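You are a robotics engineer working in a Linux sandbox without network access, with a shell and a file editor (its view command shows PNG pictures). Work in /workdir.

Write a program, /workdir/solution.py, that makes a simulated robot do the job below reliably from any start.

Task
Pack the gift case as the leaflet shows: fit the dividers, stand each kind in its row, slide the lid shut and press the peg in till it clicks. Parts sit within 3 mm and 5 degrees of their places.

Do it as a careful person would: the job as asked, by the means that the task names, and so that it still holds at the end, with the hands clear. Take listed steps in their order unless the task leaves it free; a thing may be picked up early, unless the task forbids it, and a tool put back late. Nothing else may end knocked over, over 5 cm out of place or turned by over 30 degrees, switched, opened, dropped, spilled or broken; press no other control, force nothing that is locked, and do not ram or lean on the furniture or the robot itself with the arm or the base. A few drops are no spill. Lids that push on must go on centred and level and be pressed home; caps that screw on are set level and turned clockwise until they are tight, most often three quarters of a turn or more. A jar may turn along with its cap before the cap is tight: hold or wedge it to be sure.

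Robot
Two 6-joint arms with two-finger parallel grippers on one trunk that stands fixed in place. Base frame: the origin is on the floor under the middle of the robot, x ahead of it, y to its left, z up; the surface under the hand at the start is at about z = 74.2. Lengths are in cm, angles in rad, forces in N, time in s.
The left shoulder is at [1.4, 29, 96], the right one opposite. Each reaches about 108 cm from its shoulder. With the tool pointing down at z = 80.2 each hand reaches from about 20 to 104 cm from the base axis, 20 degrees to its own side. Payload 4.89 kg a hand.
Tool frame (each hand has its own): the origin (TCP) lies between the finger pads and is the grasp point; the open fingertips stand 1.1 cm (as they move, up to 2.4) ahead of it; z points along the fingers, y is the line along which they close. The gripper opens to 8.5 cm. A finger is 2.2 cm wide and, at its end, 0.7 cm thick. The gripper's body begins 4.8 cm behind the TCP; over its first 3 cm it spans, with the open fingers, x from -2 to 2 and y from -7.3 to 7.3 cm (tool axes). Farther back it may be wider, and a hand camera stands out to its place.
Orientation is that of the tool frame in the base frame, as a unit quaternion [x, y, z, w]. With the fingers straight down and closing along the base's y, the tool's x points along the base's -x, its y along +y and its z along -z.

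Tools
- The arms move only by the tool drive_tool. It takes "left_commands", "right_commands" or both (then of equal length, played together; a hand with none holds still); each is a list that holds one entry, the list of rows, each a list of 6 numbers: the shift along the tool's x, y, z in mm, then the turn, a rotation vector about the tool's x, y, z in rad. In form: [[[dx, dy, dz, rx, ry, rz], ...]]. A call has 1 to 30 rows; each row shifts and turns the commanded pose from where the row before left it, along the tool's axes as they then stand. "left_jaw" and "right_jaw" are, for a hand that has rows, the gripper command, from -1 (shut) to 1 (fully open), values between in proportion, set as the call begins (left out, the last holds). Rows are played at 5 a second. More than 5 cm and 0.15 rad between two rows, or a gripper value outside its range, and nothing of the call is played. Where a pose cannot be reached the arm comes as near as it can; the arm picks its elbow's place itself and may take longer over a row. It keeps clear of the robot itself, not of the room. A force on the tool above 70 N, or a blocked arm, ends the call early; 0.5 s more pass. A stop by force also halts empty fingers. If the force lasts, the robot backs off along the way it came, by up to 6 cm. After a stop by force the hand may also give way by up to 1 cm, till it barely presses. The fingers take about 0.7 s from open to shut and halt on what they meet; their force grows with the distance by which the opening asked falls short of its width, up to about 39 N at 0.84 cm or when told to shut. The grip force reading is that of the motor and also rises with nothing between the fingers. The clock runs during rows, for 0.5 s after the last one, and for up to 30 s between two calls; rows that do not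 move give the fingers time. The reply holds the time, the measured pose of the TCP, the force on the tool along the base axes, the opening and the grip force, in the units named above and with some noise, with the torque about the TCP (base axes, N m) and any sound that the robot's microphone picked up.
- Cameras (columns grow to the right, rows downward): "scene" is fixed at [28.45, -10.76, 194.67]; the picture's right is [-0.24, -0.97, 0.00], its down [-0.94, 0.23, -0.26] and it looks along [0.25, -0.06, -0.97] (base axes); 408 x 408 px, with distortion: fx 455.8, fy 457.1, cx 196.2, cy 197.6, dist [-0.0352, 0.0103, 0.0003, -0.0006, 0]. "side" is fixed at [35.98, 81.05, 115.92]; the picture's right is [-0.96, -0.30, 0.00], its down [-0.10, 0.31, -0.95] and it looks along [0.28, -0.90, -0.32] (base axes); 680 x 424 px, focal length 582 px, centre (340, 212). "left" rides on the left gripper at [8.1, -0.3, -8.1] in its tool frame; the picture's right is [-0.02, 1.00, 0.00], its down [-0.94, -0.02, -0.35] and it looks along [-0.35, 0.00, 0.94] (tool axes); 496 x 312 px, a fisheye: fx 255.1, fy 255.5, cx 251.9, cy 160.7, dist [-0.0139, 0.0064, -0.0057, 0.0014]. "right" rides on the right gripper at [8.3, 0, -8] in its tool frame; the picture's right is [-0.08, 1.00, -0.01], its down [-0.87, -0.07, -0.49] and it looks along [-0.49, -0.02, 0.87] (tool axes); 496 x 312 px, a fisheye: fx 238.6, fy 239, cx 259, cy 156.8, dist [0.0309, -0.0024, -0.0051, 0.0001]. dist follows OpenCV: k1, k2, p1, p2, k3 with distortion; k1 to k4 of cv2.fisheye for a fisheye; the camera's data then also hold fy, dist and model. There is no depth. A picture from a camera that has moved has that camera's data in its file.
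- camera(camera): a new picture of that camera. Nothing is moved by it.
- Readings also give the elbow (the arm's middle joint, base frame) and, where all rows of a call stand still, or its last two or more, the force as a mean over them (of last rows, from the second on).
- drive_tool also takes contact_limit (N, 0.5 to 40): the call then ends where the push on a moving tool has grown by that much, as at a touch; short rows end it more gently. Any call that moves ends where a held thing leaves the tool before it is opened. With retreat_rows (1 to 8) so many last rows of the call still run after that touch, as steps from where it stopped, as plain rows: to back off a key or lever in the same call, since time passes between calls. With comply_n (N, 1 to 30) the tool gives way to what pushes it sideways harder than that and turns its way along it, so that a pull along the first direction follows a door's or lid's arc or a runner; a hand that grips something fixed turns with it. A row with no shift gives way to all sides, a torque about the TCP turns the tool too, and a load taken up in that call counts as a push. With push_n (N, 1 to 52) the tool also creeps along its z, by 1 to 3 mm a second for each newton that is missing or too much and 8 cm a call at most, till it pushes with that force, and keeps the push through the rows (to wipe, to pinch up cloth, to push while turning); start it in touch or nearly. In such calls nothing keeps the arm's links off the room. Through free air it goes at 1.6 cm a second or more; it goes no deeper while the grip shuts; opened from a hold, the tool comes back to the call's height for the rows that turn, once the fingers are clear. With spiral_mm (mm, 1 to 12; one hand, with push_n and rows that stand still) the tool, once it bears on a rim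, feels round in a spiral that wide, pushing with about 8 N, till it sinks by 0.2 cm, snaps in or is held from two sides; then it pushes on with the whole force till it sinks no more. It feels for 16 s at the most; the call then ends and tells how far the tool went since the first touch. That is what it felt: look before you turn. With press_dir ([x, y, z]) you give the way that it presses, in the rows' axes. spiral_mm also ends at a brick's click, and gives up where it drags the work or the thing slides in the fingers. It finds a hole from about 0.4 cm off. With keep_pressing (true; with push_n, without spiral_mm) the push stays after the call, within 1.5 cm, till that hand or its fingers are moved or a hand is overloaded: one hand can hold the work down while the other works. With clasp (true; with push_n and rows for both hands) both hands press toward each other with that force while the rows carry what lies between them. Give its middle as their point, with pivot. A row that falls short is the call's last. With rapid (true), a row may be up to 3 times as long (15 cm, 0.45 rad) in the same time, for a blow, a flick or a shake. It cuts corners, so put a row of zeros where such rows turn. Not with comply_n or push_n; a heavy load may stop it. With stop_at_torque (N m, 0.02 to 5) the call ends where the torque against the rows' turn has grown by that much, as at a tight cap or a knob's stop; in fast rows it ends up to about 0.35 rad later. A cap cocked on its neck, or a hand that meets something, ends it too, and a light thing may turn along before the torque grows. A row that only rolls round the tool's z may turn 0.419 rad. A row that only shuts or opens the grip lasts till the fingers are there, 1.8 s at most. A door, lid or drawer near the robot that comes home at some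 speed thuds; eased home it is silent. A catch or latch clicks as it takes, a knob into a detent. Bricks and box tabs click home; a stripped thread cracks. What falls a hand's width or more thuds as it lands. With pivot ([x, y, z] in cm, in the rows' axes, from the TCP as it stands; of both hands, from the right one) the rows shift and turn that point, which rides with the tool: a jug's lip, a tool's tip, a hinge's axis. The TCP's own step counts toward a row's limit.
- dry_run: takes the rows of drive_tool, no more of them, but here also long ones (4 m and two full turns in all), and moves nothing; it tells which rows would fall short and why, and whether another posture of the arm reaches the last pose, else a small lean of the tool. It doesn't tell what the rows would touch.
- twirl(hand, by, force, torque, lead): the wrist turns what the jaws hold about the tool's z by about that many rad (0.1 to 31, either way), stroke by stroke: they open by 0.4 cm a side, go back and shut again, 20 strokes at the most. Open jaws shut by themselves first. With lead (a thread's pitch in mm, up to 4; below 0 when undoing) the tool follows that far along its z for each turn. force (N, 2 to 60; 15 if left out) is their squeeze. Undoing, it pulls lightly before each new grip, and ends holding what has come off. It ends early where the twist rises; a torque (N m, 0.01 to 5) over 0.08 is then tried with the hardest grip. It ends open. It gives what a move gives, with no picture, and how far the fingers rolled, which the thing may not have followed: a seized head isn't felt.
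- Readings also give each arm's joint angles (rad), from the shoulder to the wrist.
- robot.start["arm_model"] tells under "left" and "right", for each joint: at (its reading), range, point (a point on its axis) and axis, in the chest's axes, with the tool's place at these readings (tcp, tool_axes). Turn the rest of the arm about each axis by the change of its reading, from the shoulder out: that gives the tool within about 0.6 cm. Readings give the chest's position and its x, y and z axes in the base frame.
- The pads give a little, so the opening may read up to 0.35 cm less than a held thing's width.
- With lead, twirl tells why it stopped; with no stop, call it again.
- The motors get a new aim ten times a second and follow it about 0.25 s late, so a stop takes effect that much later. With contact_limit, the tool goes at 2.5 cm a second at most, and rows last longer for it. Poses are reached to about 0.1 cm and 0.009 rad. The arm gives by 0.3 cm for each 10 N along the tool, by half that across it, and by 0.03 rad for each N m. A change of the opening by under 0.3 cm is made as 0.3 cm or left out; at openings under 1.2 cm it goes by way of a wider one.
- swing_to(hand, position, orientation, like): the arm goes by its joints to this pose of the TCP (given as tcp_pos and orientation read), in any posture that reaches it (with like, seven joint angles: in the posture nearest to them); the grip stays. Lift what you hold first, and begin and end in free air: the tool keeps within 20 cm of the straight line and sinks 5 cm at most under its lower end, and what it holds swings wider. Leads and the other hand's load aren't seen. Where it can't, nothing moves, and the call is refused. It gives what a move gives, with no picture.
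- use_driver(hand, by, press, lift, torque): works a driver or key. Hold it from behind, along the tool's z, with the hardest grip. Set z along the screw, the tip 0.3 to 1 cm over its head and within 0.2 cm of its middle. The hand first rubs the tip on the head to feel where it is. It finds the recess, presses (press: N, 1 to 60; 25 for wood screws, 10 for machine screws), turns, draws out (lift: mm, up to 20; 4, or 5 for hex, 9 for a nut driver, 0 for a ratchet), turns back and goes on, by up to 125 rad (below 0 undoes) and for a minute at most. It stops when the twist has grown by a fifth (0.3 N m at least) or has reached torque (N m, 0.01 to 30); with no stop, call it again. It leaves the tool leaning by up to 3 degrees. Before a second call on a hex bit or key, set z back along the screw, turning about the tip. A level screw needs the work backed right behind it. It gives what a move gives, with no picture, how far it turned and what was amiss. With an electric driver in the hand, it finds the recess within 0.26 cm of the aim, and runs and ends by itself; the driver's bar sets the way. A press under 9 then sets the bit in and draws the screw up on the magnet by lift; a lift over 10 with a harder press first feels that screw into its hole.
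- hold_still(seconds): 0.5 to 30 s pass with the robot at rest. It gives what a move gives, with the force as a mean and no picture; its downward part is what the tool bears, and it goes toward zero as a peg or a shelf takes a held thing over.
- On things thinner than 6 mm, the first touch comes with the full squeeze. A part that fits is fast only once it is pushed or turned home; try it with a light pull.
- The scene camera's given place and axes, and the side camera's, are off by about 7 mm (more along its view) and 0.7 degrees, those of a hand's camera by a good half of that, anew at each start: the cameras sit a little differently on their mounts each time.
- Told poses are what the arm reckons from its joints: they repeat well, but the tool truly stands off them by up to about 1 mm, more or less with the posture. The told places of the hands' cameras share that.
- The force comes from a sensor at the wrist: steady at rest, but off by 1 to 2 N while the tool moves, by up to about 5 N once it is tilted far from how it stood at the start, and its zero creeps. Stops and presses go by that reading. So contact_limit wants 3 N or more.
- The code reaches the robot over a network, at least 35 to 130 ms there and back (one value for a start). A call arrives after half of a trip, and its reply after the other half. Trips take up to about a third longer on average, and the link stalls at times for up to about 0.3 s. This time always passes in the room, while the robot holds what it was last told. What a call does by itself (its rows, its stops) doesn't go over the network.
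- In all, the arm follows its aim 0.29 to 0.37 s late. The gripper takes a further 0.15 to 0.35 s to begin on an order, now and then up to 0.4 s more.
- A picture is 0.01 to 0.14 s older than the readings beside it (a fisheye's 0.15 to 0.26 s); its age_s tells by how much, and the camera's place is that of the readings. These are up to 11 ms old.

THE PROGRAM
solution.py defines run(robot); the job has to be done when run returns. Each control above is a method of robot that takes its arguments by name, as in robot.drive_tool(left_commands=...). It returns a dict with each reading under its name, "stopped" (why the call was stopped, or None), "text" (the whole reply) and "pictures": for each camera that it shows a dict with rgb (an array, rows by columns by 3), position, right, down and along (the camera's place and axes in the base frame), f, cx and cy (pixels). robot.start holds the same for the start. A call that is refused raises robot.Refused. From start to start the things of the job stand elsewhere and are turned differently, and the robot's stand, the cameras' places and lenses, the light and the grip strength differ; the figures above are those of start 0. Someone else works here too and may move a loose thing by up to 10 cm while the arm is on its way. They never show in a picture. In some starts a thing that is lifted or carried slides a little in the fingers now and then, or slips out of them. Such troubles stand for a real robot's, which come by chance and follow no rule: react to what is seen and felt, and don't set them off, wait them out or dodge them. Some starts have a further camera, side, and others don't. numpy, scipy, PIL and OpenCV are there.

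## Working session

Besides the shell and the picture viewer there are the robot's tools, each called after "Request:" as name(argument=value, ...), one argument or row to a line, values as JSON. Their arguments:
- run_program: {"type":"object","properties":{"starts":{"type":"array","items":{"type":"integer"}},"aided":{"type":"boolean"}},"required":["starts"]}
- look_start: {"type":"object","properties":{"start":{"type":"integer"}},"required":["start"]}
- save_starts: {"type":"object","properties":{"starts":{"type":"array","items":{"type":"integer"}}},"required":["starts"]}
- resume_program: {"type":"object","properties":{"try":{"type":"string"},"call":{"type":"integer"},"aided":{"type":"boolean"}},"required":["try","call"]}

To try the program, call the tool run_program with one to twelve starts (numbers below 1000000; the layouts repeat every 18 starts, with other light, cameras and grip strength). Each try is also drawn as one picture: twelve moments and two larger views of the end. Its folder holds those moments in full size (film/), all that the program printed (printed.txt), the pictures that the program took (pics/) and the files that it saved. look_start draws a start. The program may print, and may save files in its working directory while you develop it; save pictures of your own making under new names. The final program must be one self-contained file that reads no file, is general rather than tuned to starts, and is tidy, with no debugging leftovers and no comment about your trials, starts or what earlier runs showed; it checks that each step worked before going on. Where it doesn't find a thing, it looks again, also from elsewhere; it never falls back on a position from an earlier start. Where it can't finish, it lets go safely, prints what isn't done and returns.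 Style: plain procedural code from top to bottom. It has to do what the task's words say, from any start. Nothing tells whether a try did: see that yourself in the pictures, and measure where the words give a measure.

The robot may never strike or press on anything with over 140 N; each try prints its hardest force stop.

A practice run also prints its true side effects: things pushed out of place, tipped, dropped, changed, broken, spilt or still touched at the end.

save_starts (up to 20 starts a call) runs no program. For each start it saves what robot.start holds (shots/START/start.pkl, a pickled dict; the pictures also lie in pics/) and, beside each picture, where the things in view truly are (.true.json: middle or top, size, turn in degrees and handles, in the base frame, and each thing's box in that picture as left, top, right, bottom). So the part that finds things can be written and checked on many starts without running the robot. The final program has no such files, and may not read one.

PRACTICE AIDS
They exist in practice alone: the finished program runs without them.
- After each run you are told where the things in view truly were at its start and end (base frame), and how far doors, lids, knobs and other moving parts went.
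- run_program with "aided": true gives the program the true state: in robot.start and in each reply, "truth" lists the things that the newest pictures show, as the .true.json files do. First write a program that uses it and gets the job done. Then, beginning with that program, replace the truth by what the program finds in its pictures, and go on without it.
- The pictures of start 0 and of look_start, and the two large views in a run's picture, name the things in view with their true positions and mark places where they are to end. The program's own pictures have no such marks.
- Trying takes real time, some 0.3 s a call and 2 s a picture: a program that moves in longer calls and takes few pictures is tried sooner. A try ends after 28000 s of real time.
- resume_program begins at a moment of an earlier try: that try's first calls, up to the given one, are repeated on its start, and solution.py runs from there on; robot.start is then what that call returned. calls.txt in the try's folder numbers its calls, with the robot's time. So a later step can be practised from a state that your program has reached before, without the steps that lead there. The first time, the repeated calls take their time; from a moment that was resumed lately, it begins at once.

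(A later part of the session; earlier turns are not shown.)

Request:
run_program(
  starts=[55,56,57,58,60,61,62,65,66,67,68,70],
  aided=true,
)

```text
start 55: the program ran to its end; ended at 62 s after 43 calls; force stops 0; side effects: none; picture: runs/007_start55/film.png
truly, at the start (base frame, cm): pine gift case middle [67.5, 7.0, 80.1], turned -90.0 degrees; long divider middle [67.2, 31.3, 77.6], turned 92.0 degrees; short divider middle [74.2, 31.5, 77.6], turned 92.0 degrees; long divider middle [70.7, 31.4, 77.6], turned 92.0 degrees; short divider middle [77.6, 31.6, 77.6], turned 92.0 degrees; small oil bottle middle [45.6, 39.2, 78.7], turned -119.0 degrees; small oil bottle middle [54.0, 36.8, 78.7], turned 7.0 degrees; small oil bottle middle [50.3, -31.8, 78.7], turned 24.0 degrees; small honey jar middle [49.0, -15.6, 78.4], turned 60.0 degrees; small honey jar middle [58.5, -15.0, 78.4], turned -58.0 degrees; small honey jar middle [83.3, 37.7, 78.4], turned 37.0 degrees; round paprika tin middle [84.2, 27.0, 78.4], turned -162.0 degrees; round paprika tin middle [50.7, 4.9, 78.4], turned 23.0 degrees; round paprika tin middle [50.4, 18.4, 78.4], turned 10.0 degrees; sliding lid middle [85.0, -29.9, 75.8], turned 110.0 degrees; red locking peg middle [50.9, -23.2, 75.3], turned -138.0 degrees
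truly, at the end (base frame, cm): pine gift case middle [67.5, 7.0, 80.1], turned -90.0 degrees; long divider middle [67.2, 31.3, 77.6], turned 92.0 degrees; short divider middle [74.2, 31.5, 77.6], turned 92.0 degrees; long divider middle [70.7, 31.4, 77.6], turned 92.0 degrees; short divider middle [77.6, 31.6, 77.6], turned 92.0 degrees; small oil bottle middle [45.6, 39.2, 78.7], turned -119.0 degrees; small oil bottle middle [54.0, 36.8, 78.7], turned 7.0 degrees; small oil bottle middle [50.3, -31.8, 78.7], turned 24.0 degrees; small honey jar middle [49.0, -15.6, 78.4], turned 60.0 degrees; small honey jar middle [58.5, -15.0, 78.4], turned -58.0 degrees; small honey jar middle [83.3, 37.7, 78.4], turned 37.0 degrees; round paprika tin middle [84.2, 27.0, 78.4], turned -162.0 degrees; round paprika tin middle [50.7, 4.9, 78.4], turned 23.0 degrees; round paprika tin middle [50.4, 18.4, 78.4], turned 10.0 degrees; sliding lid middle [85.0, -29.9, 75.8], turned 110.0 degrees; red locking peg middle [50.9, -23.2, 75.3], turned -138.0 degrees

start 56: the program ran to its end; ended at 64 s after 43 calls; force stops 0; side effects: none; picture: runs/007_start56/film.png
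truly, at the start (base frame, cm): pine gift case middle [74.2, -7.0, 78.8], turned -90.0 degrees; long divider middle [76.2, 23.9, 76.3], turned 63.0 degrees; short divider middle [82.4, 20.8, 76.3], turned 63.0 degrees; long divider middle [79.3, 22.4, 76.3], turned 63.0 degrees; short divider middle [85.4, 19.2, 76.3], turned 63.0 degrees; small oil bottle middle [68.7, 23.7, 77.5], turned 39.0 degrees; small oil bottle middle [58.2, 27.2, 77.5], turned 169.0 degrees; small oil bottle middle [51.5, -20.1, 77.5], turned -19.0 degrees; small honey jar middle [54.9, -49.7, 77.2], turned -15.0 degrees; small honey jar middle [81.4, 38.9, 77.2], turned -136.0 degrees; small honey jar middle [51.5, -10.2, 77.2], turned 46.0 degrees; round paprika tin middle [64.4, 10.5, 77.2], turned -127.0 degrees; round paprika tin middle [57.9, 4.1, 77.2], turned -92.0 degrees; round paprika tin middle [47.0, -34.0, 77.2], turned -112.0 degrees; sliding lid middle [79.6, -39.8, 74.6], turned 51.0 degrees; red locking peg middle [61.5, -30.7, 74.1], turned 152.0 degrees
truly, at the end (base frame, cm): pine gift case middle [74.2, -7.0, 78.8], turned -90.0 degrees; long divider middle [76.2, 23.9, 76.3], turned 63.0 degrees; short divider middle [82.4, 20.8, 76.3], turned 63.0 degrees; long divider middle [79.3, 22.4, 76.3], turned 63.0 degrees; short divider middle [85.4, 19.2, 76.3], turned 63.0 degrees; small oil bottle middle [68.7, 23.7, 77.5], turned 39.0 degrees; small oil bottle middle [58.2, 27.2, 77.5], turned 169.0 degrees; small oil bottle middle [51.5, -20.1, 77.5], turned -19.0 degrees; small honey jar middle [54.9, -49.7, 77.2], turned -15.0 degrees; small honey jar middle [81.4, 38.9, 77.2], turned -136.0 degrees; small honey jar middle [51.5, -10.2, 77.2], turned 46.0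 degrees; round paprika tin middle [64.4, 10.5, 77.2], turned -127.0 degrees; round paprika tin middle [57.9, 4.1, 77.2], turned -92.0 degrees; round paprika tin middle [47.0, -34.0, 77.2], turned -112.0 degrees; sliding lid middle [79.6, -39.8, 74.6], turned 51.0 degrees; red locking peg middle [61.5, -30.7, 74.1], turned 152.0 degrees

start 57: the program ran to its end; ended at 61 s after 43 calls; force stops 0; side effects: none; picture: runs/007_start57/film.png
truly, at the start (base frame, cm): pine gift case middle [75.8, -2.4, 79.4], turned -83.0 degrees; long divider middle [75.2, 30.5, 76.8], turned 81.0 degrees; short divider middle [82.3, 29.4, 76.8], turned 81.0 degrees; long divider middle [78.7, 29.9, 76.8], turned 81.0 degrees; short divider middle [85.8, 28.8, 76.8], turned 81.0 degrees; small oil bottle middle [57.5, -13.6, 78.0], turned -158.0 degrees; small oil bottle middle [69.3, 32.7, 78.0], turned -5.0 degrees; small oil bottle middle [54.9, -0.5, 78.0], turned 0.0 degrees; small honey jar middle [53.4, 24.4, 77.7], turned -161.0 degrees; small honey jar middle [56.6, -24.3, 77.7], turned -80.0 degrees; small honey jar middle [54.9, 15.6, 77.7], turned 5.0 degrees; round paprika tin middle [52.2, 8.7, 77.7], turned 145.0 degrees; round paprika tin middle [58.4, -35.7, 77.7], turned -34.0 degrees; round paprika tin middle [55.7, 35.1, 77.7], turned -136.0 degrees; sliding lid middle [97.4, -29.2, 75.0], turned -180.0 degrees; red locking peg middle [75.5, -36.0, 74.5], turned -17.0 degrees
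truly, at the end (base frame, cm): pine gift case middle [75.8, -2.4, 79.4], turned -83.0 degrees; long divider middle [75.2, 30.5, 76.8], turned 81.0 degrees; short divider middle [82.3, 29.4, 76.8], turned 81.0 degrees; long divider middle [78.7, 29.9, 76.8], turned 81.0 degrees; short divider middle [85.8, 28.8, 76.8], turned 81.0 degrees; small oil bottle middle [57.5, -13.6, 78.0], turned -158.0 degrees; small oil bottle middle [69.3, 32.7, 78.0], turned -5.0 degrees; small oil bottle middle [54.9, -0.5, 78.0], turned 0.0 degrees; small honey jar middle [53.4, 24.4, 77.7], turned -161.0 degrees; small honey jar middle [56.6, -24.3, 77.7], turned -80.0 degrees; small honey jar middle [54.9, 15.6, 77.7], turned 5.0 degrees; round paprika tin middle [52.2, 8.7, 77.7], turned 145.0 degrees; round paprika tin middle [58.4, -35.7, 77.7], turned -34.0 degrees; round paprika tin middle [55.7, 35.1, 77.7], turned -136.0 degrees; sliding lid middle [97.4, -29.2, 75.0], turned -180.0 degrees; red locking peg middle [75.5, -36.0, 74.5], turned -17.0 degrees

start 58: the program ran to its end; ended at 57 s after 43 calls; force stops 0; side effects: none; picture: runs/007_start58/film.png
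truly, at the start (base frame, cm): pine gift case middle [73.3, 9.8, 79.5], turned -86.0 degrees; long divider middle [74.5, 38.7, 77.2], turned 133.0 degrees; short divider middle [79.2, 43.1, 77.2], turned 133.0 degrees; long divider middle [76.9, 40.9, 77.2], turned 133.0 degrees; short divider middle [81.6, 45.3, 77.2], turned 133.0 degrees; small oil bottle middle [55.3, 2.7, 78.2], turned 83.0 degrees; small oil bottle middle [50.7, 24.3, 78.2], turned -67.0 degrees; small oil bottle middle [66.8, -13.8, 78.2], turned 171.0 degrees; small honey jar middle [49.5, 40.6, 78.0], turned 161.0 degrees; small honey jar middle [58.4, -20.6, 78.0], turned -5.0 degrees; small honey jar middle [87.5, 12.3, 78.0], turned 115.0 degrees; round paprika tin middle [53.9, 33.6, 78.0], turned 12.0 degrees; round paprika tin middle [89.5, 2.3, 78.0], turned 79.0 degrees; round paprika tin middle [55.2, -4.3, 78.0], turned 119.0 degrees; sliding lid middle [89.2, -22.9, 75.6], turned -73.0 degrees; red locking peg middle [70.6, -35.2, 75.1], turned -166.0 degrees
truly, at the end (base frame, cm): pine gift case middle [73.3, 9.8, 79.5], turned -86.0 degrees; long divider middle [74.5, 38.7, 77.2], turned 133.0 degrees; short divider middle [79.2, 43.1, 77.2], turned 133.0 degrees; long divider middle [76.9, 40.9, 77.2], turned 133.0 degrees; short divider middle [81.6, 45.3, 77.2], turned 133.0 degrees; small oil bottle middle [55.3, 2.7, 78.2], turned 83.0 degrees; small oil bottle middle [50.7, 24.3, 78.2], turned -67.0 degrees; small oil bottle middle [66.8, -13.8, 78.2], turned 171.0 degrees; small honey jar middle [49.5, 40.6, 78.0], turned 161.0 degrees; small honey jar middle [58.4, -20.6, 78.0], turned -5.0 degrees; small honey jar middle [87.5, 12.3, 78.0], turned 115.0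 degrees; round paprika tin middle [53.9, 33.6, 78.0], turned 12.0 degrees; round paprika tin middle [89.5, 2.3, 78.0], turned 79.0 degrees; round paprika tin middle [55.2, -4.3, 78.0], turned 119.0 degrees; sliding lid middle [89.2, -22.9, 75.6], turned -73.0 degrees; red locking peg middle [70.6, -35.2, 75.1], turned -166.0 degrees

start 60: the program ran to its end; ended at 65 s after 43 calls; force stops 0; side effects: none; picture: runs/007_start60/film.png
truly, at the start (base frame, cm): pine gift case middle [74.1, -5.0, 79.4], turned -97.0 degrees; long divider middle [76.6, 21.9, 77.0], turned 68.0 degrees; short divider middle [82.9, 19.4, 77.0], turned 68.0 degrees; long divider middle [79.7, 20.7, 77.0], turned 68.0 degrees; short divider middle [86.1, 18.2, 77.0], turned 68.0 degrees; small oil bottle middle [53.2, -17.1, 78.1], turned 135.0 degrees; small oil bottle middle [58.6, 23.4, 78.1], turned -142.0 degrees; small oil bottle middle [58.9, -47.4, 78.1], turned -151.0 degrees; small honey jar middle [54.2, 3.5, 77.8], turned -13.0 degrees; small honey jar middle [54.2, -9.8, 77.8], turned 13.0 degrees; small honey jar middle [57.4, -29.7, 77.8], turned 29.0 degrees; round paprika tin middle [67.1, 21.8, 77.8], turned -125.0 degrees; round paprika tin middle [62.6, 11.7, 77.8], turned 108.0 degrees; round paprika tin middle [68.1, 36.0, 77.8], turned 152.0 degrees; sliding lid middle [89.0, -34.6, 75.3], turned 178.0 degrees; red locking peg middle [71.8, -34.6, 74.8], turned -21.0 degrees
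truly, at the end (base frame, cm): pine gift case middle [74.1, -5.0, 79.4], turned -97.0 degrees; long divider middle [76.6, 21.9, 77.0], turned 68.0 degrees; short divider middle [82.9, 19.4, 77.0], turned 68.0 degrees; long divider middle [79.7, 20.7, 77.0], turned 68.0 degrees; short divider middle [86.1, 18.2, 77.0], turned 68.0 degrees; small oil bottle middle [53.2, -17.1, 78.1], turned 135.0 degrees; small oil bottle middle [58.6, 23.4, 78.1], turned -142.0 degrees; small oil bottle middle [58.9, -47.4, 78.1], turned -151.0 degrees; small honey jar middle [54.2, 3.5, 77.8], turned -13.0 degrees; small honey jar middle [54.2, -9.8, 77.8], turned 13.0 degrees; small honey jar middle [57.4, -29.7, 77.8], turned 29.0 degrees; round paprika tin middle [67.1, 21.8, 77.8], turned -125.0 degrees; round paprika tin middle [62.6, 11.7, 77.8], turned 108.0 degrees; round paprika tin middle [68.1, 36.0, 77.8], turned 152.0 degrees; sliding lid middle [89.0, -34.6, 75.3], turned 178.0 degrees; red locking peg middle [71.8, -34.6, 74.8], turned -21.0 degrees

start 61: the program ran to its end; ended at 64 s after 43 calls; force stops 0; side effects: none; picture: runs/007_start61/film.png
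truly, at the start (base frame, cm): pine gift case middle [77.0, -13.4, 79.4], turned -75.0 degrees; long divider middle [84.3, 18.1, 76.9], turned 63.0 degrees; short divider middle [90.5, 15.0, 76.9], turned 63.0 degrees; long divider middle [87.4, 16.5, 76.9], turned 63.0 degrees; short divider middle [93.6, 13.4, 76.9], turned 63.0 degrees; small oil bottle middle [70.7, 20.7, 78.1], turned -109.0 degrees; small oil bottle middle [54.5, -30.4, 78.1], turned 2.0 degrees; small oil bottle middle [57.1, -5.1, 78.1], turned -149.0 degrees; small honey jar middle [61.4, 24.7, 77.8], turned 179.0 degrees; small honey jar middle [65.0, -29.6, 77.8], turned -18.0 degrees; small honey jar middle [56.4, 5.9, 77.8], turned 172.0 degrees; round paprika tin middle [71.3, 8.6, 77.8], turned -125.0 degrees; round paprika tin middle [56.8, -51.3, 77.8], turned -111.0 degrees; round paprika tin middle [58.7, 13.5, 77.8], turned -97.0 degrees; sliding lid middle [81.9, -46.5, 75.2], turned -91.0 degrees; red locking peg middle [66.4, -40.8, 74.7], turned -103.0 degrees
truly, at the end (base frame, cm): pine gift case middle [77.0, -13.4, 79.4], turned -75.0 degrees; long divider middle [84.3, 18.1, 76.9], turned 63.0 degrees; short divider middle [90.5, 15.0, 76.9], turned 63.0 degrees; long divider middle [87.4, 16.5, 76.9], turned 63.0 degrees; short divider middle [93.6, 13.4, 76.9], turned 63.0 degrees; small oil bottle middle [70.7, 20.7, 78.1], turned -109.0 degrees; small oil bottle middle [54.5, -30.4, 78.1], turned 2.0 degrees; small oil bottle middle [57.1, -5.1, 78.1], turned -149.0 degrees; small honey jar middle [61.4, 24.7, 77.8], turned 179.0 degrees; small honey jar middle [65.0, -29.6, 77.8], turned -18.0 degrees; small honey jar middle [56.4, 5.9, 77.8], turned 172.0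 degrees; round paprika tin middle [71.3, 8.6, 77.8], turned -125.0 degrees; round paprika tin middle [56.8, -51.3, 77.8], turned -111.0 degrees; round paprika tin middle [58.7, 13.5, 77.8], turned -97.0 degrees; sliding lid middle [81.9, -46.5, 75.2], turned -91.0 degrees; red locking peg middle [66.4, -40.8, 74.7], turned -103.0 degrees

start 62: the program ran to its end; ended at 61 s after 43 calls; force stops 0; side effects: none; picture: runs/007_start62/film.png
truly, at the start (base frame, cm): pine gift case middle [67.1, 0.6, 78.8], turned -99.0 degrees; long divider middle [72.5, 28.5, 76.5], turned 82.0 degrees; short divider middle [78.8, 27.6, 76.5], turned 82.0 degrees; long divider middle [75.7, 28.1, 76.5], turned 82.0 degrees; short divider middle [82.0, 27.1, 76.5], turned 82.0 degrees; small oil bottle middle [51.0, 27.3, 77.6], turned 9.0 degrees; small oil bottle middle [50.8, 3.6, 77.6], turned -24.0 degrees; small oil bottle middle [57.5, 41.2, 77.6], turned -11.0 degrees; small honey jar middle [48.3, -20.2, 77.3], turned -140.0 degrees; small honey jar middle [58.9, 18.4, 77.3], turned 104.0 degrees; small honey jar middle [59.4, 30.8, 77.3], turned 156.0 degrees; round paprika tin middle [42.8, -36.2, 77.3], turned -147.0 degrees; round paprika tin middle [85.9, 5.7, 77.3], turned 4.0 degrees; round paprika tin middle [46.4, -27.5, 77.3], turned -175.0 degrees; sliding lid middle [75.0, -41.1, 74.9], turned -63.0 degrees; red locking peg middle [53.2, -31.2, 74.5], turned -9.0 degrees
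truly, at the end (base frame, cm): pine gift case middle [67.1, 0.6, 78.8], turned -99.0 degrees; long divider middle [72.5, 28.5, 76.5], turned 82.0 degrees; short divider middle [78.8, 27.6, 76.5], turned 82.0 degrees; long divider middle [75.7, 28.1, 76.5], turned 82.0 degrees; short divider middle [82.0, 27.1, 76.5], turned 82.0 degrees; small oil bottle middle [51.0, 27.3, 77.6], turned 9.0 degrees; small oil bottle middle [50.8, 3.6, 77.6], turned -24.0 degrees; small oil bottle middle [57.5, 41.2, 77.6], turned -11.0 degrees; small honey jar middle [48.3, -20.2, 77.3], turned -140.0 degrees; small honey jar middle [58.9, 18.4, 77.3], turned 104.0 degrees; small honey jar middle [59.4, 30.8, 77.3], turned 156.0 degrees; round paprika tin middle [42.8, -36.2, 77.3], turned -147.0 degrees; round paprika tin middle [85.9, 5.7, 77.3], turned 4.0 degrees; round paprika tin middle [46.4, -27.5, 77.3], turned -175.0 degrees; sliding lid middle [75.0, -41.1, 74.9], turned -63.0 degrees; red locking peg middle [53.2, -31.2, 74.5], turned -9.0 degrees

start 65: the program ran to its end; ended at 62 s after 43 calls; force stops 0; side effects: none; picture: runs/007_start65/film.png
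truly, at the start (base frame, cm): pine gift case middle [69.0, 1.1, 79.8], turned -80.0 degrees; long divider middle [72.4, 34.0, 77.4], turned 88.0 degrees; short divider middle [79.2, 33.7, 77.4], turned 88.0 degrees; long divider middle [75.8, 33.8, 77.4], turned -92.0 degrees; short divider middle [82.5, 33.6, 77.4], turned 88.0 degrees; small oil bottle middle [51.3, 14.4, 78.4], turned 35.0 degrees; small oil bottle middle [51.2, 40.4, 78.4], turned -84.0 degrees; small oil bottle middle [59.8, -31.8, 78.4], turned -160.0 degrees; small honey jar middle [84.1, 14.6, 78.2], turned -18.0 degrees; small honey jar middle [71.9, -42.8, 78.2], turned 39.0 degrees; small honey jar middle [55.0, 26.8, 78.2], turned 60.0 degrees; round paprika tin middle [64.3, 19.3, 78.2], turned 37.0 degrees; round paprika tin middle [54.7, -15.6, 78.2], turned 123.0 degrees; round paprika tin middle [57.9, -23.8, 78.2], turned -135.0 degrees; sliding lid middle [99.8, -22.4, 75.7], turned -73.0 degrees; red locking peg middle [68.1, -18.3, 75.2], turned -33.0 degrees
truly, at the end (base frame, cm): pine gift case middle [69.0, 1.1, 79.8], turned -80.0 degrees; long divider middle [72.4, 34.0, 77.4], turned 88.0 degrees; short divider middle [79.2, 33.7, 77.4], turned 88.0 degrees; long divider middle [75.8, 33.8, 77.4], turned -92.0 degrees; short divider middle [82.5, 33.6, 77.4], turned 88.0 degrees; small oil bottle middle [51.3, 14.4, 78.4], turned 35.0 degrees; small oil bottle middle [51.2, 40.4, 78.4], turned -84.0 degrees; small oil bottle middle [59.8, -31.8, 78.4], turned -160.0 degrees; small honey jar middle [84.1, 14.6, 78.2], turned -18.0 degrees; small honey jar middle [71.9, -42.8, 78.2], turned 39.0 degrees; small honey jar middle [55.0, 26.8, 78.2], turned 60.0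 degrees; round paprika tin middle [64.3, 19.3, 78.2], turned 37.0 degrees; round paprika tin middle [54.7, -15.6, 78.2], turned 123.0 degrees; round paprika tin middle [57.9, -23.8, 78.2], turned -135.0 degrees; sliding lid middle [99.8, -22.4, 75.7], turned -73.0 degrees; red locking peg middle [68.1, -18.3, 75.2], turned -33.0 degrees

start 66: the program ran to its end; ended at 62 s after 43 calls; force stops 0; side effects: none; picture: runs/007_start66/film.png
truly, at the start (base frame, cm): pine gift case middle [80.5, 8.2, 80.1], turned 111.0 degrees; long divider middle [65.1, 42.1, 77.6], turned 94.0 degrees; short divider middle [72.0, 42.6, 77.6], turned 94.0 degrees; long divider middle [68.5, 42.4, 77.6], turned 94.0 degrees; short divider middle [75.4, 42.9, 77.6], turned 94.0 degrees; small oil bottle middle [50.1, 33.7, 78.7], turned 54.0 degrees; small oil bottle middle [61.3, 22.1, 78.7], turned 15.0 degrees; small oil bottle middle [57.0, 38.8, 78.7], turned 32.0 degrees; small honey jar middle [62.7, 4.9, 78.5], turned -63.0 degrees; small honey jar middle [47.2, 47.9, 78.5], turned -39.0 degrees; small honey jar middle [53.8, 12.7, 78.5], turned 13.0 degrees; round paprika tin middle [69.6, -8.4, 78.5], turned 4.0 degrees; round paprika tin middle [58.1, -0.3, 78.5], turned 165.0 degrees; round paprika tin middle [68.2, -34.7, 78.5], turned 104.0 degrees; sliding lid middle [95.8, -22.3, 75.9], turned -94.0 degrees; red locking peg middle [76.5, -11.1, 75.4], turned -147.0 degrees
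truly, at the end (base frame, cm): pine gift case middle [80.5, 8.2, 80.1], turned 111.0 degrees; long divider middle [65.1, 42.1, 77.6], turned 94.0 degrees; short divider middle [72.0, 42.6, 77.6], turned 94.0 degrees; long divider middle [68.5, 42.4, 77.6], turned 94.0 degrees; short divider middle [75.4, 42.9, 77.6], turned 94.0 degrees; small oil bottle middle [50.1, 33.7, 78.7], turned 54.0 degrees; small oil bottle middle [61.3, 22.1, 78.7], turned 15.0 degrees; small oil bottle middle [57.0, 38.8, 78.7], turned 32.0 degrees; small honey jar middle [62.7, 4.9, 78.5], turned -63.0 degrees; small honey jar middle [47.2, 47.9, 78.5], turned -39.0 degrees; small honey jar middle [53.8, 12.7, 78.5], turned 13.0 degrees; round paprika tin middle [69.6, -8.4, 78.5], turned 4.0 degrees; round paprika tin middle [58.1, -0.3, 78.5], turned 165.0 degrees; round paprika tin middle [68.2, -34.7, 78.5], turned 104.0 degrees; sliding lid middle [95.8, -22.3, 75.9], turned -94.0 degrees; red locking peg middle [76.5, -11.1, 75.4], turned -147.0 degrees

start 67: the program ran to its end; ended at 72 s after 43 calls; force stops 0; side effects: none; picture: runs/007_start67/film.png
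truly, at the start (base frame, cm): pine gift case middle [79.8, -11.6, 79.6], turned -114.0 degrees; long divider middle [86.8, 14.8, 76.9], turned 67.0 degrees; short divider middle [93.5, 11.9, 76.9], turned 67.0 degrees; long divider middle [90.1, 13.4, 76.9], turned 67.0 degrees; short divider middle [96.9, 10.5, 76.9], turned 67.0 degrees; small oil bottle middle [60.2, -44.2, 78.1], turned 75.0 degrees; small oil bottle middle [59.7, -18.6, 78.1], turned 82.0 degrees; small oil bottle middle [100.0, -14.9, 78.1], turned -57.0 degrees; small honey jar middle [59.2, -35.8, 77.8], turned -75.0 degrees; small honey jar middle [98.7, -30.0, 77.8], turned -110.0 degrees; small honey jar middle [67.2, -26.5, 77.8], turned 96.0 degrees; round paprika tin middle [76.1, 11.5, 77.8], turned -14.0 degrees; round paprika tin middle [76.8, 20.6, 77.8], turned -124.0 degrees; round paprika tin middle [79.1, 34.8, 77.8], turned -158.0 degrees; sliding lid middle [90.0, -50.6, 75.1], turned -131.0 degrees; red locking peg middle [59.5, -56.8, 74.6], turned 140.0 degrees
truly, at the end (base frame, cm): pine gift case middle [79.8, -11.6, 79.6], turned -114.0 degrees; long divider middle [86.8, 14.8, 76.9], turned 67.0 degrees; short divider middle [93.5, 11.9, 76.9], turned 67.0 degrees; long divider middle [90.1, 13.4, 76.9], turned 67.0 degrees; short divider middle [96.9, 10.5, 76.9], turned 67.0 degrees; small oil bottle middle [60.2, -44.2, 78.1], turned 75.0 degrees; small oil bottle middle [59.7, -18.6, 78.1], turned 82.0 degrees; small oil bottle middle [100.0, -14.9, 78.1], turned -57.0 degrees; small honey jar middle [59.2, -35.8, 77.8], turned -75.0 degrees; small honey jar middle [98.7, -30.0, 77.8], turned -110.0 degrees; small honey jar middle [67.2, -26.5, 77.8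], turned 96.0 degrees; round paprika tin middle [76.1, 11.5, 77.8], turned -14.0 degrees; round paprika tin middle [76.8, 20.6, 77.8], turned -124.0 degrees; round paprika tin middle [79.1, 34.8, 77.8], turned -158.0 degrees; sliding lid middle [90.0, -50.6, 75.1], turned -131.0 degrees; red locking peg middle [59.5, -56.8, 74.6], turned 140.0 degrees

start 68: the program ran to its end; ended at 60 s after 43 calls; force stops 0; side effects: none; picture: runs/007_start68/film.png
truly, at the start (base frame, cm): pine gift case middle [64.7, 5.8, 79.0], turned -108.0 degrees; long divider middle [72.2, 32.6, 76.5], turned 63.0 degrees; short divider middle [78.3, 29.5, 76.5], turned 63.0 degrees; long divider middle [75.2, 31.1, 76.5], turned 63.0 degrees; short divider middle [81.3, 28.0, 76.5], turned 63.0 degrees; small oil bottle middle [47.5, 3.3, 77.6], turned 173.0 degrees; small oil bottle middle [47.7, -32.0, 77.6], turned 130.0 degrees; small oil bottle middle [57.8, -15.4, 77.6], turned 35.0 degrees; small honey jar middle [60.3, 32.0, 77.4], turned -120.0 degrees; small honey jar middle [53.7, -25.5, 77.4], turned -21.0 degrees; small honey jar middle [50.7, 25.0, 77.4], turned -42.0 degrees; round paprika tin middle [61.1, 25.4, 77.4], turned 78.0 degrees; round paprika tin middle [82.1, 5.2, 77.4], turned -145.0 degrees; round paprika tin middle [49.9, 34.1, 77.4], turned -96.0 degrees; sliding lid middle [82.4, -27.2, 74.8], turned 98.0 degrees; red locking peg middle [67.9, -31.6, 74.3], turned -20.0 degrees
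truly, at the end (base frame, cm): pine gift case middle [64.7, 5.8, 79.0], turned -108.0 degrees; long divider middle [72.2, 32.6, 76.5], turned 63.0 degrees; short divider middle [78.3, 29.5, 76.5], turned 63.0 degrees; long divider middle [75.2, 31.1, 76.5], turned 63.0 degrees; short divider middle [81.3, 28.0, 76.5], turned 63.0 degrees; small oil bottle middle [47.5, 3.3, 77.6], turned 173.0 degrees; small oil bottle middle [47.7, -32.0, 77.6], turned 130.0 degrees; small oil bottle middle [57.8, -15.4, 77.6], turned 35.0 degrees; small honey jar middle [60.3, 32.0, 77.4], turned -120.0 degrees; small honey jar middle [53.7, -25.5, 77.4], turned -21.0 degrees; small honey jar middle [50.7, 25.0, 77.4], turned -42.0 degrees; round paprika tin middle [61.1, 25.4, 77.4], turned 78.0 degrees; round paprika tin middle [82.1, 5.2, 77.4], turned -145.0 degrees; round paprika tin middle [49.9, 34.1, 77.4], turned -96.0 degrees; sliding lid middle [82.4, -27.2, 74.8], turned 98.0 degrees; red locking peg middle [67.9, -31.6, 74.3], turned -20.0 degrees

start 70: the program ran to its end; ended at 67 s after 43 calls; force stops 0; side effects: none; picture: runs/007_start70/film.png
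truly, at the start (base frame, cm): pine gift case middle [77.1, -5.8, 80.2], turned -97.0 degrees; long divider middle [84.1, 20.6, 77.5], turned 84.0 degrees; short divider middle [91.5, 19.9, 77.5], turned 84.0 degrees; long divider middle [87.8, 20.3, 77.5], turned 84.0 degrees; short divider middle [95.1, 19.5, 77.5], turned 84.0 degrees; small oil bottle middle [61.8, -30.5, 78.7], turned 125.0 degrees; small oil bottle middle [69.5, 25.8, 78.7], turned 114.0 degrees; small oil bottle middle [64.3, 13.5, 78.7], turned -173.0 degrees; small honey jar middle [70.1, -30.3, 78.5], turned -95.0 degrees; small honey jar middle [59.3, -1.0, 78.5], turned -134.0 degrees; small honey jar middle [60.6, -46.3, 78.5], turned 94.0 degrees; round paprika tin middle [70.6, 36.8, 78.5], turned 82.0 degrees; round paprika tin middle [59.8, -13.0, 78.5], turned -25.0 degrees; round paprika tin middle [93.8, -1.8, 78.5], turned 29.0 degrees; sliding lid middle [88.3, -41.6, 75.7], turned -162.0 degrees; red locking peg middle [71.6, -47.8, 75.2], turned 32.0 degrees
truly, at the end (base frame, cm): pine gift case middle [77.1, -5.8, 80.2], turned -97.0 degrees; long divider middle [84.1, 20.6, 77.5], turned 84.0 degrees; short divider middle [91.5, 19.9, 77.5], turned 84.0 degrees; long divider middle [87.8, 20.3, 77.5], turned 84.0 degrees; short divider middle [95.1, 19.5, 77.5], turned 84.0 degrees; small oil bottle middle [61.8, -30.5, 78.7], turned 125.0 degrees; small oil bottle middle [69.5, 25.8, 78.7], turned 114.0 degrees; small oil bottle middle [64.3, 13.5, 78.7], turned -173.0 degrees; small honey jar middle [70.1, -30.3, 78.5], turned -95.0 degrees; small honey jar middle [59.3, -1.0, 78.5], turned -134.0 degrees; small honey jar middle [60.6, -46.3, 78.5], turned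 94.0 degrees; round paprika tin middle [70.6, 36.8, 78.5], turned 82.0 degrees; round paprika tin middle [59.8, -13.0, 78.5], turned -25.0 degrees; round paprika tin middle [93.8, -1.8, 78.5], turned 29.0 degrees; sliding lid middle [88.3, -41.6, 75.7], turned -162.0 degrees; red locking peg middle [71.6, -47.8, 75.2], turned 32.0 degrees
```

```bash
cd /workdir; ls runs/007_start55/pics | grep png | tr '\n' ' '
```

```text
000_left.png 000_right.png 000_scene.png 000_side.png 004_scene.png 005_left.png 006_right.png 008_left.png 011_left.png 013_left.png 016_left.png 018_left.png 021_left.png 023_left.png 025_left.png 028_left.png 032_right.png 034_right.png 037_right.png 039_right.png 042_right.png 044_right.png 046_right.png 049_right.png 051_right.png 
```

```bash
cd /workdir && ls -la . dev dev/src runs
```

```text
.:
total 48
drwxr-xr-x  8 agent agent 4096 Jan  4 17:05 .
drwxr-xr-x 22 root  root  4096 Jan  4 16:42 ..
drwxr-xr-x  3 agent agent 4096 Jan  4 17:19 dev
drwxr-xr-x  2 agent agent 4096 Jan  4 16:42 pics
drwxr-xr-x 23 agent agent 4096 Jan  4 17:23 runs
drwxr-xr-x 40 agent agent 4096 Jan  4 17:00 shots
-rw-r--r--  1 agent agent 8457 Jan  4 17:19 solution.py
drwxr-xr-x  3 agent agent 4096 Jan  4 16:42 start0
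drwxr-xr-x  2 agent agent 4096 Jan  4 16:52 v

dev:
total 52
drwxr-xr-x 3 agent agent 4096 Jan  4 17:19 .
drwxr-xr-x 8 agent agent 4096 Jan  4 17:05 ..
-rw-r--r-- 1 agent agent 2146 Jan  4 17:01 base0.py
-rw-r--r-- 1 agent agent 2323 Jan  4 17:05 m1.py
-rw-r--r-- 1 agent agent  649 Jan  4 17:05 m2.py
-rw-r--r-- 1 agent agent 1629 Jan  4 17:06 m3.py
-rw-r--r-- 1 agent agent 1788 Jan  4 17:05 meas.py
-rw-r--r-- 1 agent agent  750 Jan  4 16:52 mont.py
-rw-r--r-- 1 agent agent  264 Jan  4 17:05 p1.npy
-rw-r--r-- 1 agent agent  253 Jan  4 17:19 rec.py
drwxr-xr-x 2 agent agent 4096 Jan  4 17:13 src
-rw-r--r-- 1 agent agent  897 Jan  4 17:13 t1.py
-rw-r--r-- 1 agent agent  958 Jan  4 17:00 tr.py

dev/src:
total 16
drwxr-xr-x 2 agent agent 4096 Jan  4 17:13 .
drwxr-xr-x 3 agent agent 4096 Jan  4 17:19 ..
-rw-r--r-- 1 agent agent 6542 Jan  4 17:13 10_core.py

runs:
total 92
drwxr-xr-x 23 agent agent 4096 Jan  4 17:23 .
drwxr-xr-x  8 agent agent 4096 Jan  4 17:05 ..
drwxr-xr-x  4 agent agent 4096 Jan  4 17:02 003_start1
drwxr-xr-x  4 agent agent 4096 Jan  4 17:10 004_start3
drwxr-xr-x  4 agent agent 4096 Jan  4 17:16 005_start3
drwxr-xr-x  4 agent agent 4096 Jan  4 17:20 006_start0
drwxr-xr-x  4 agent agent 4096 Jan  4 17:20 006_start10
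drwxr-xr-x  4 agent agent 4096 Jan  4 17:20 006_start15
drwxr-xr-x  4 agent agent 4096 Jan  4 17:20 006_start17
drwxr-xr-x  4 agent agent 4096 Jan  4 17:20 006_start5
drwxr-xr-x  4 agent agent 4096 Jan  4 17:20 006_start9
drwxr-xr-x  4 agent agent 4096 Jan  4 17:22 007_start55
drwxr-xr-x  4 agent agent 4096 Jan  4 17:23 007_start56
drwxr-xr-x  4 agent agent 4096 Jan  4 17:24 007_start57
drwxr-xr-x  4 agent agent 4096 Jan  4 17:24 007_start58
drwxr-xr-x  4 agent agent 4096 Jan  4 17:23 007_start60
drwxr-xr-x  4 agent agent 4096 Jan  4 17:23 007_start61
drwxr-xr-x  4 agent agent 4096 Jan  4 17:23 007_start62
drwxr-xr-x  4 agent agent 4096 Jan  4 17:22 007_start65
drwxr-xr-x  4 agent agent 4096 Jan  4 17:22 007_start66
drwxr-xr-x  4 agent agent 4096 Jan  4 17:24 007_start67
drwxr-xr-x  4 agent agent 4096 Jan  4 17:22 007_start68
drwxr-xr-x  4 agent agent 4096 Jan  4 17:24 007_start70
```

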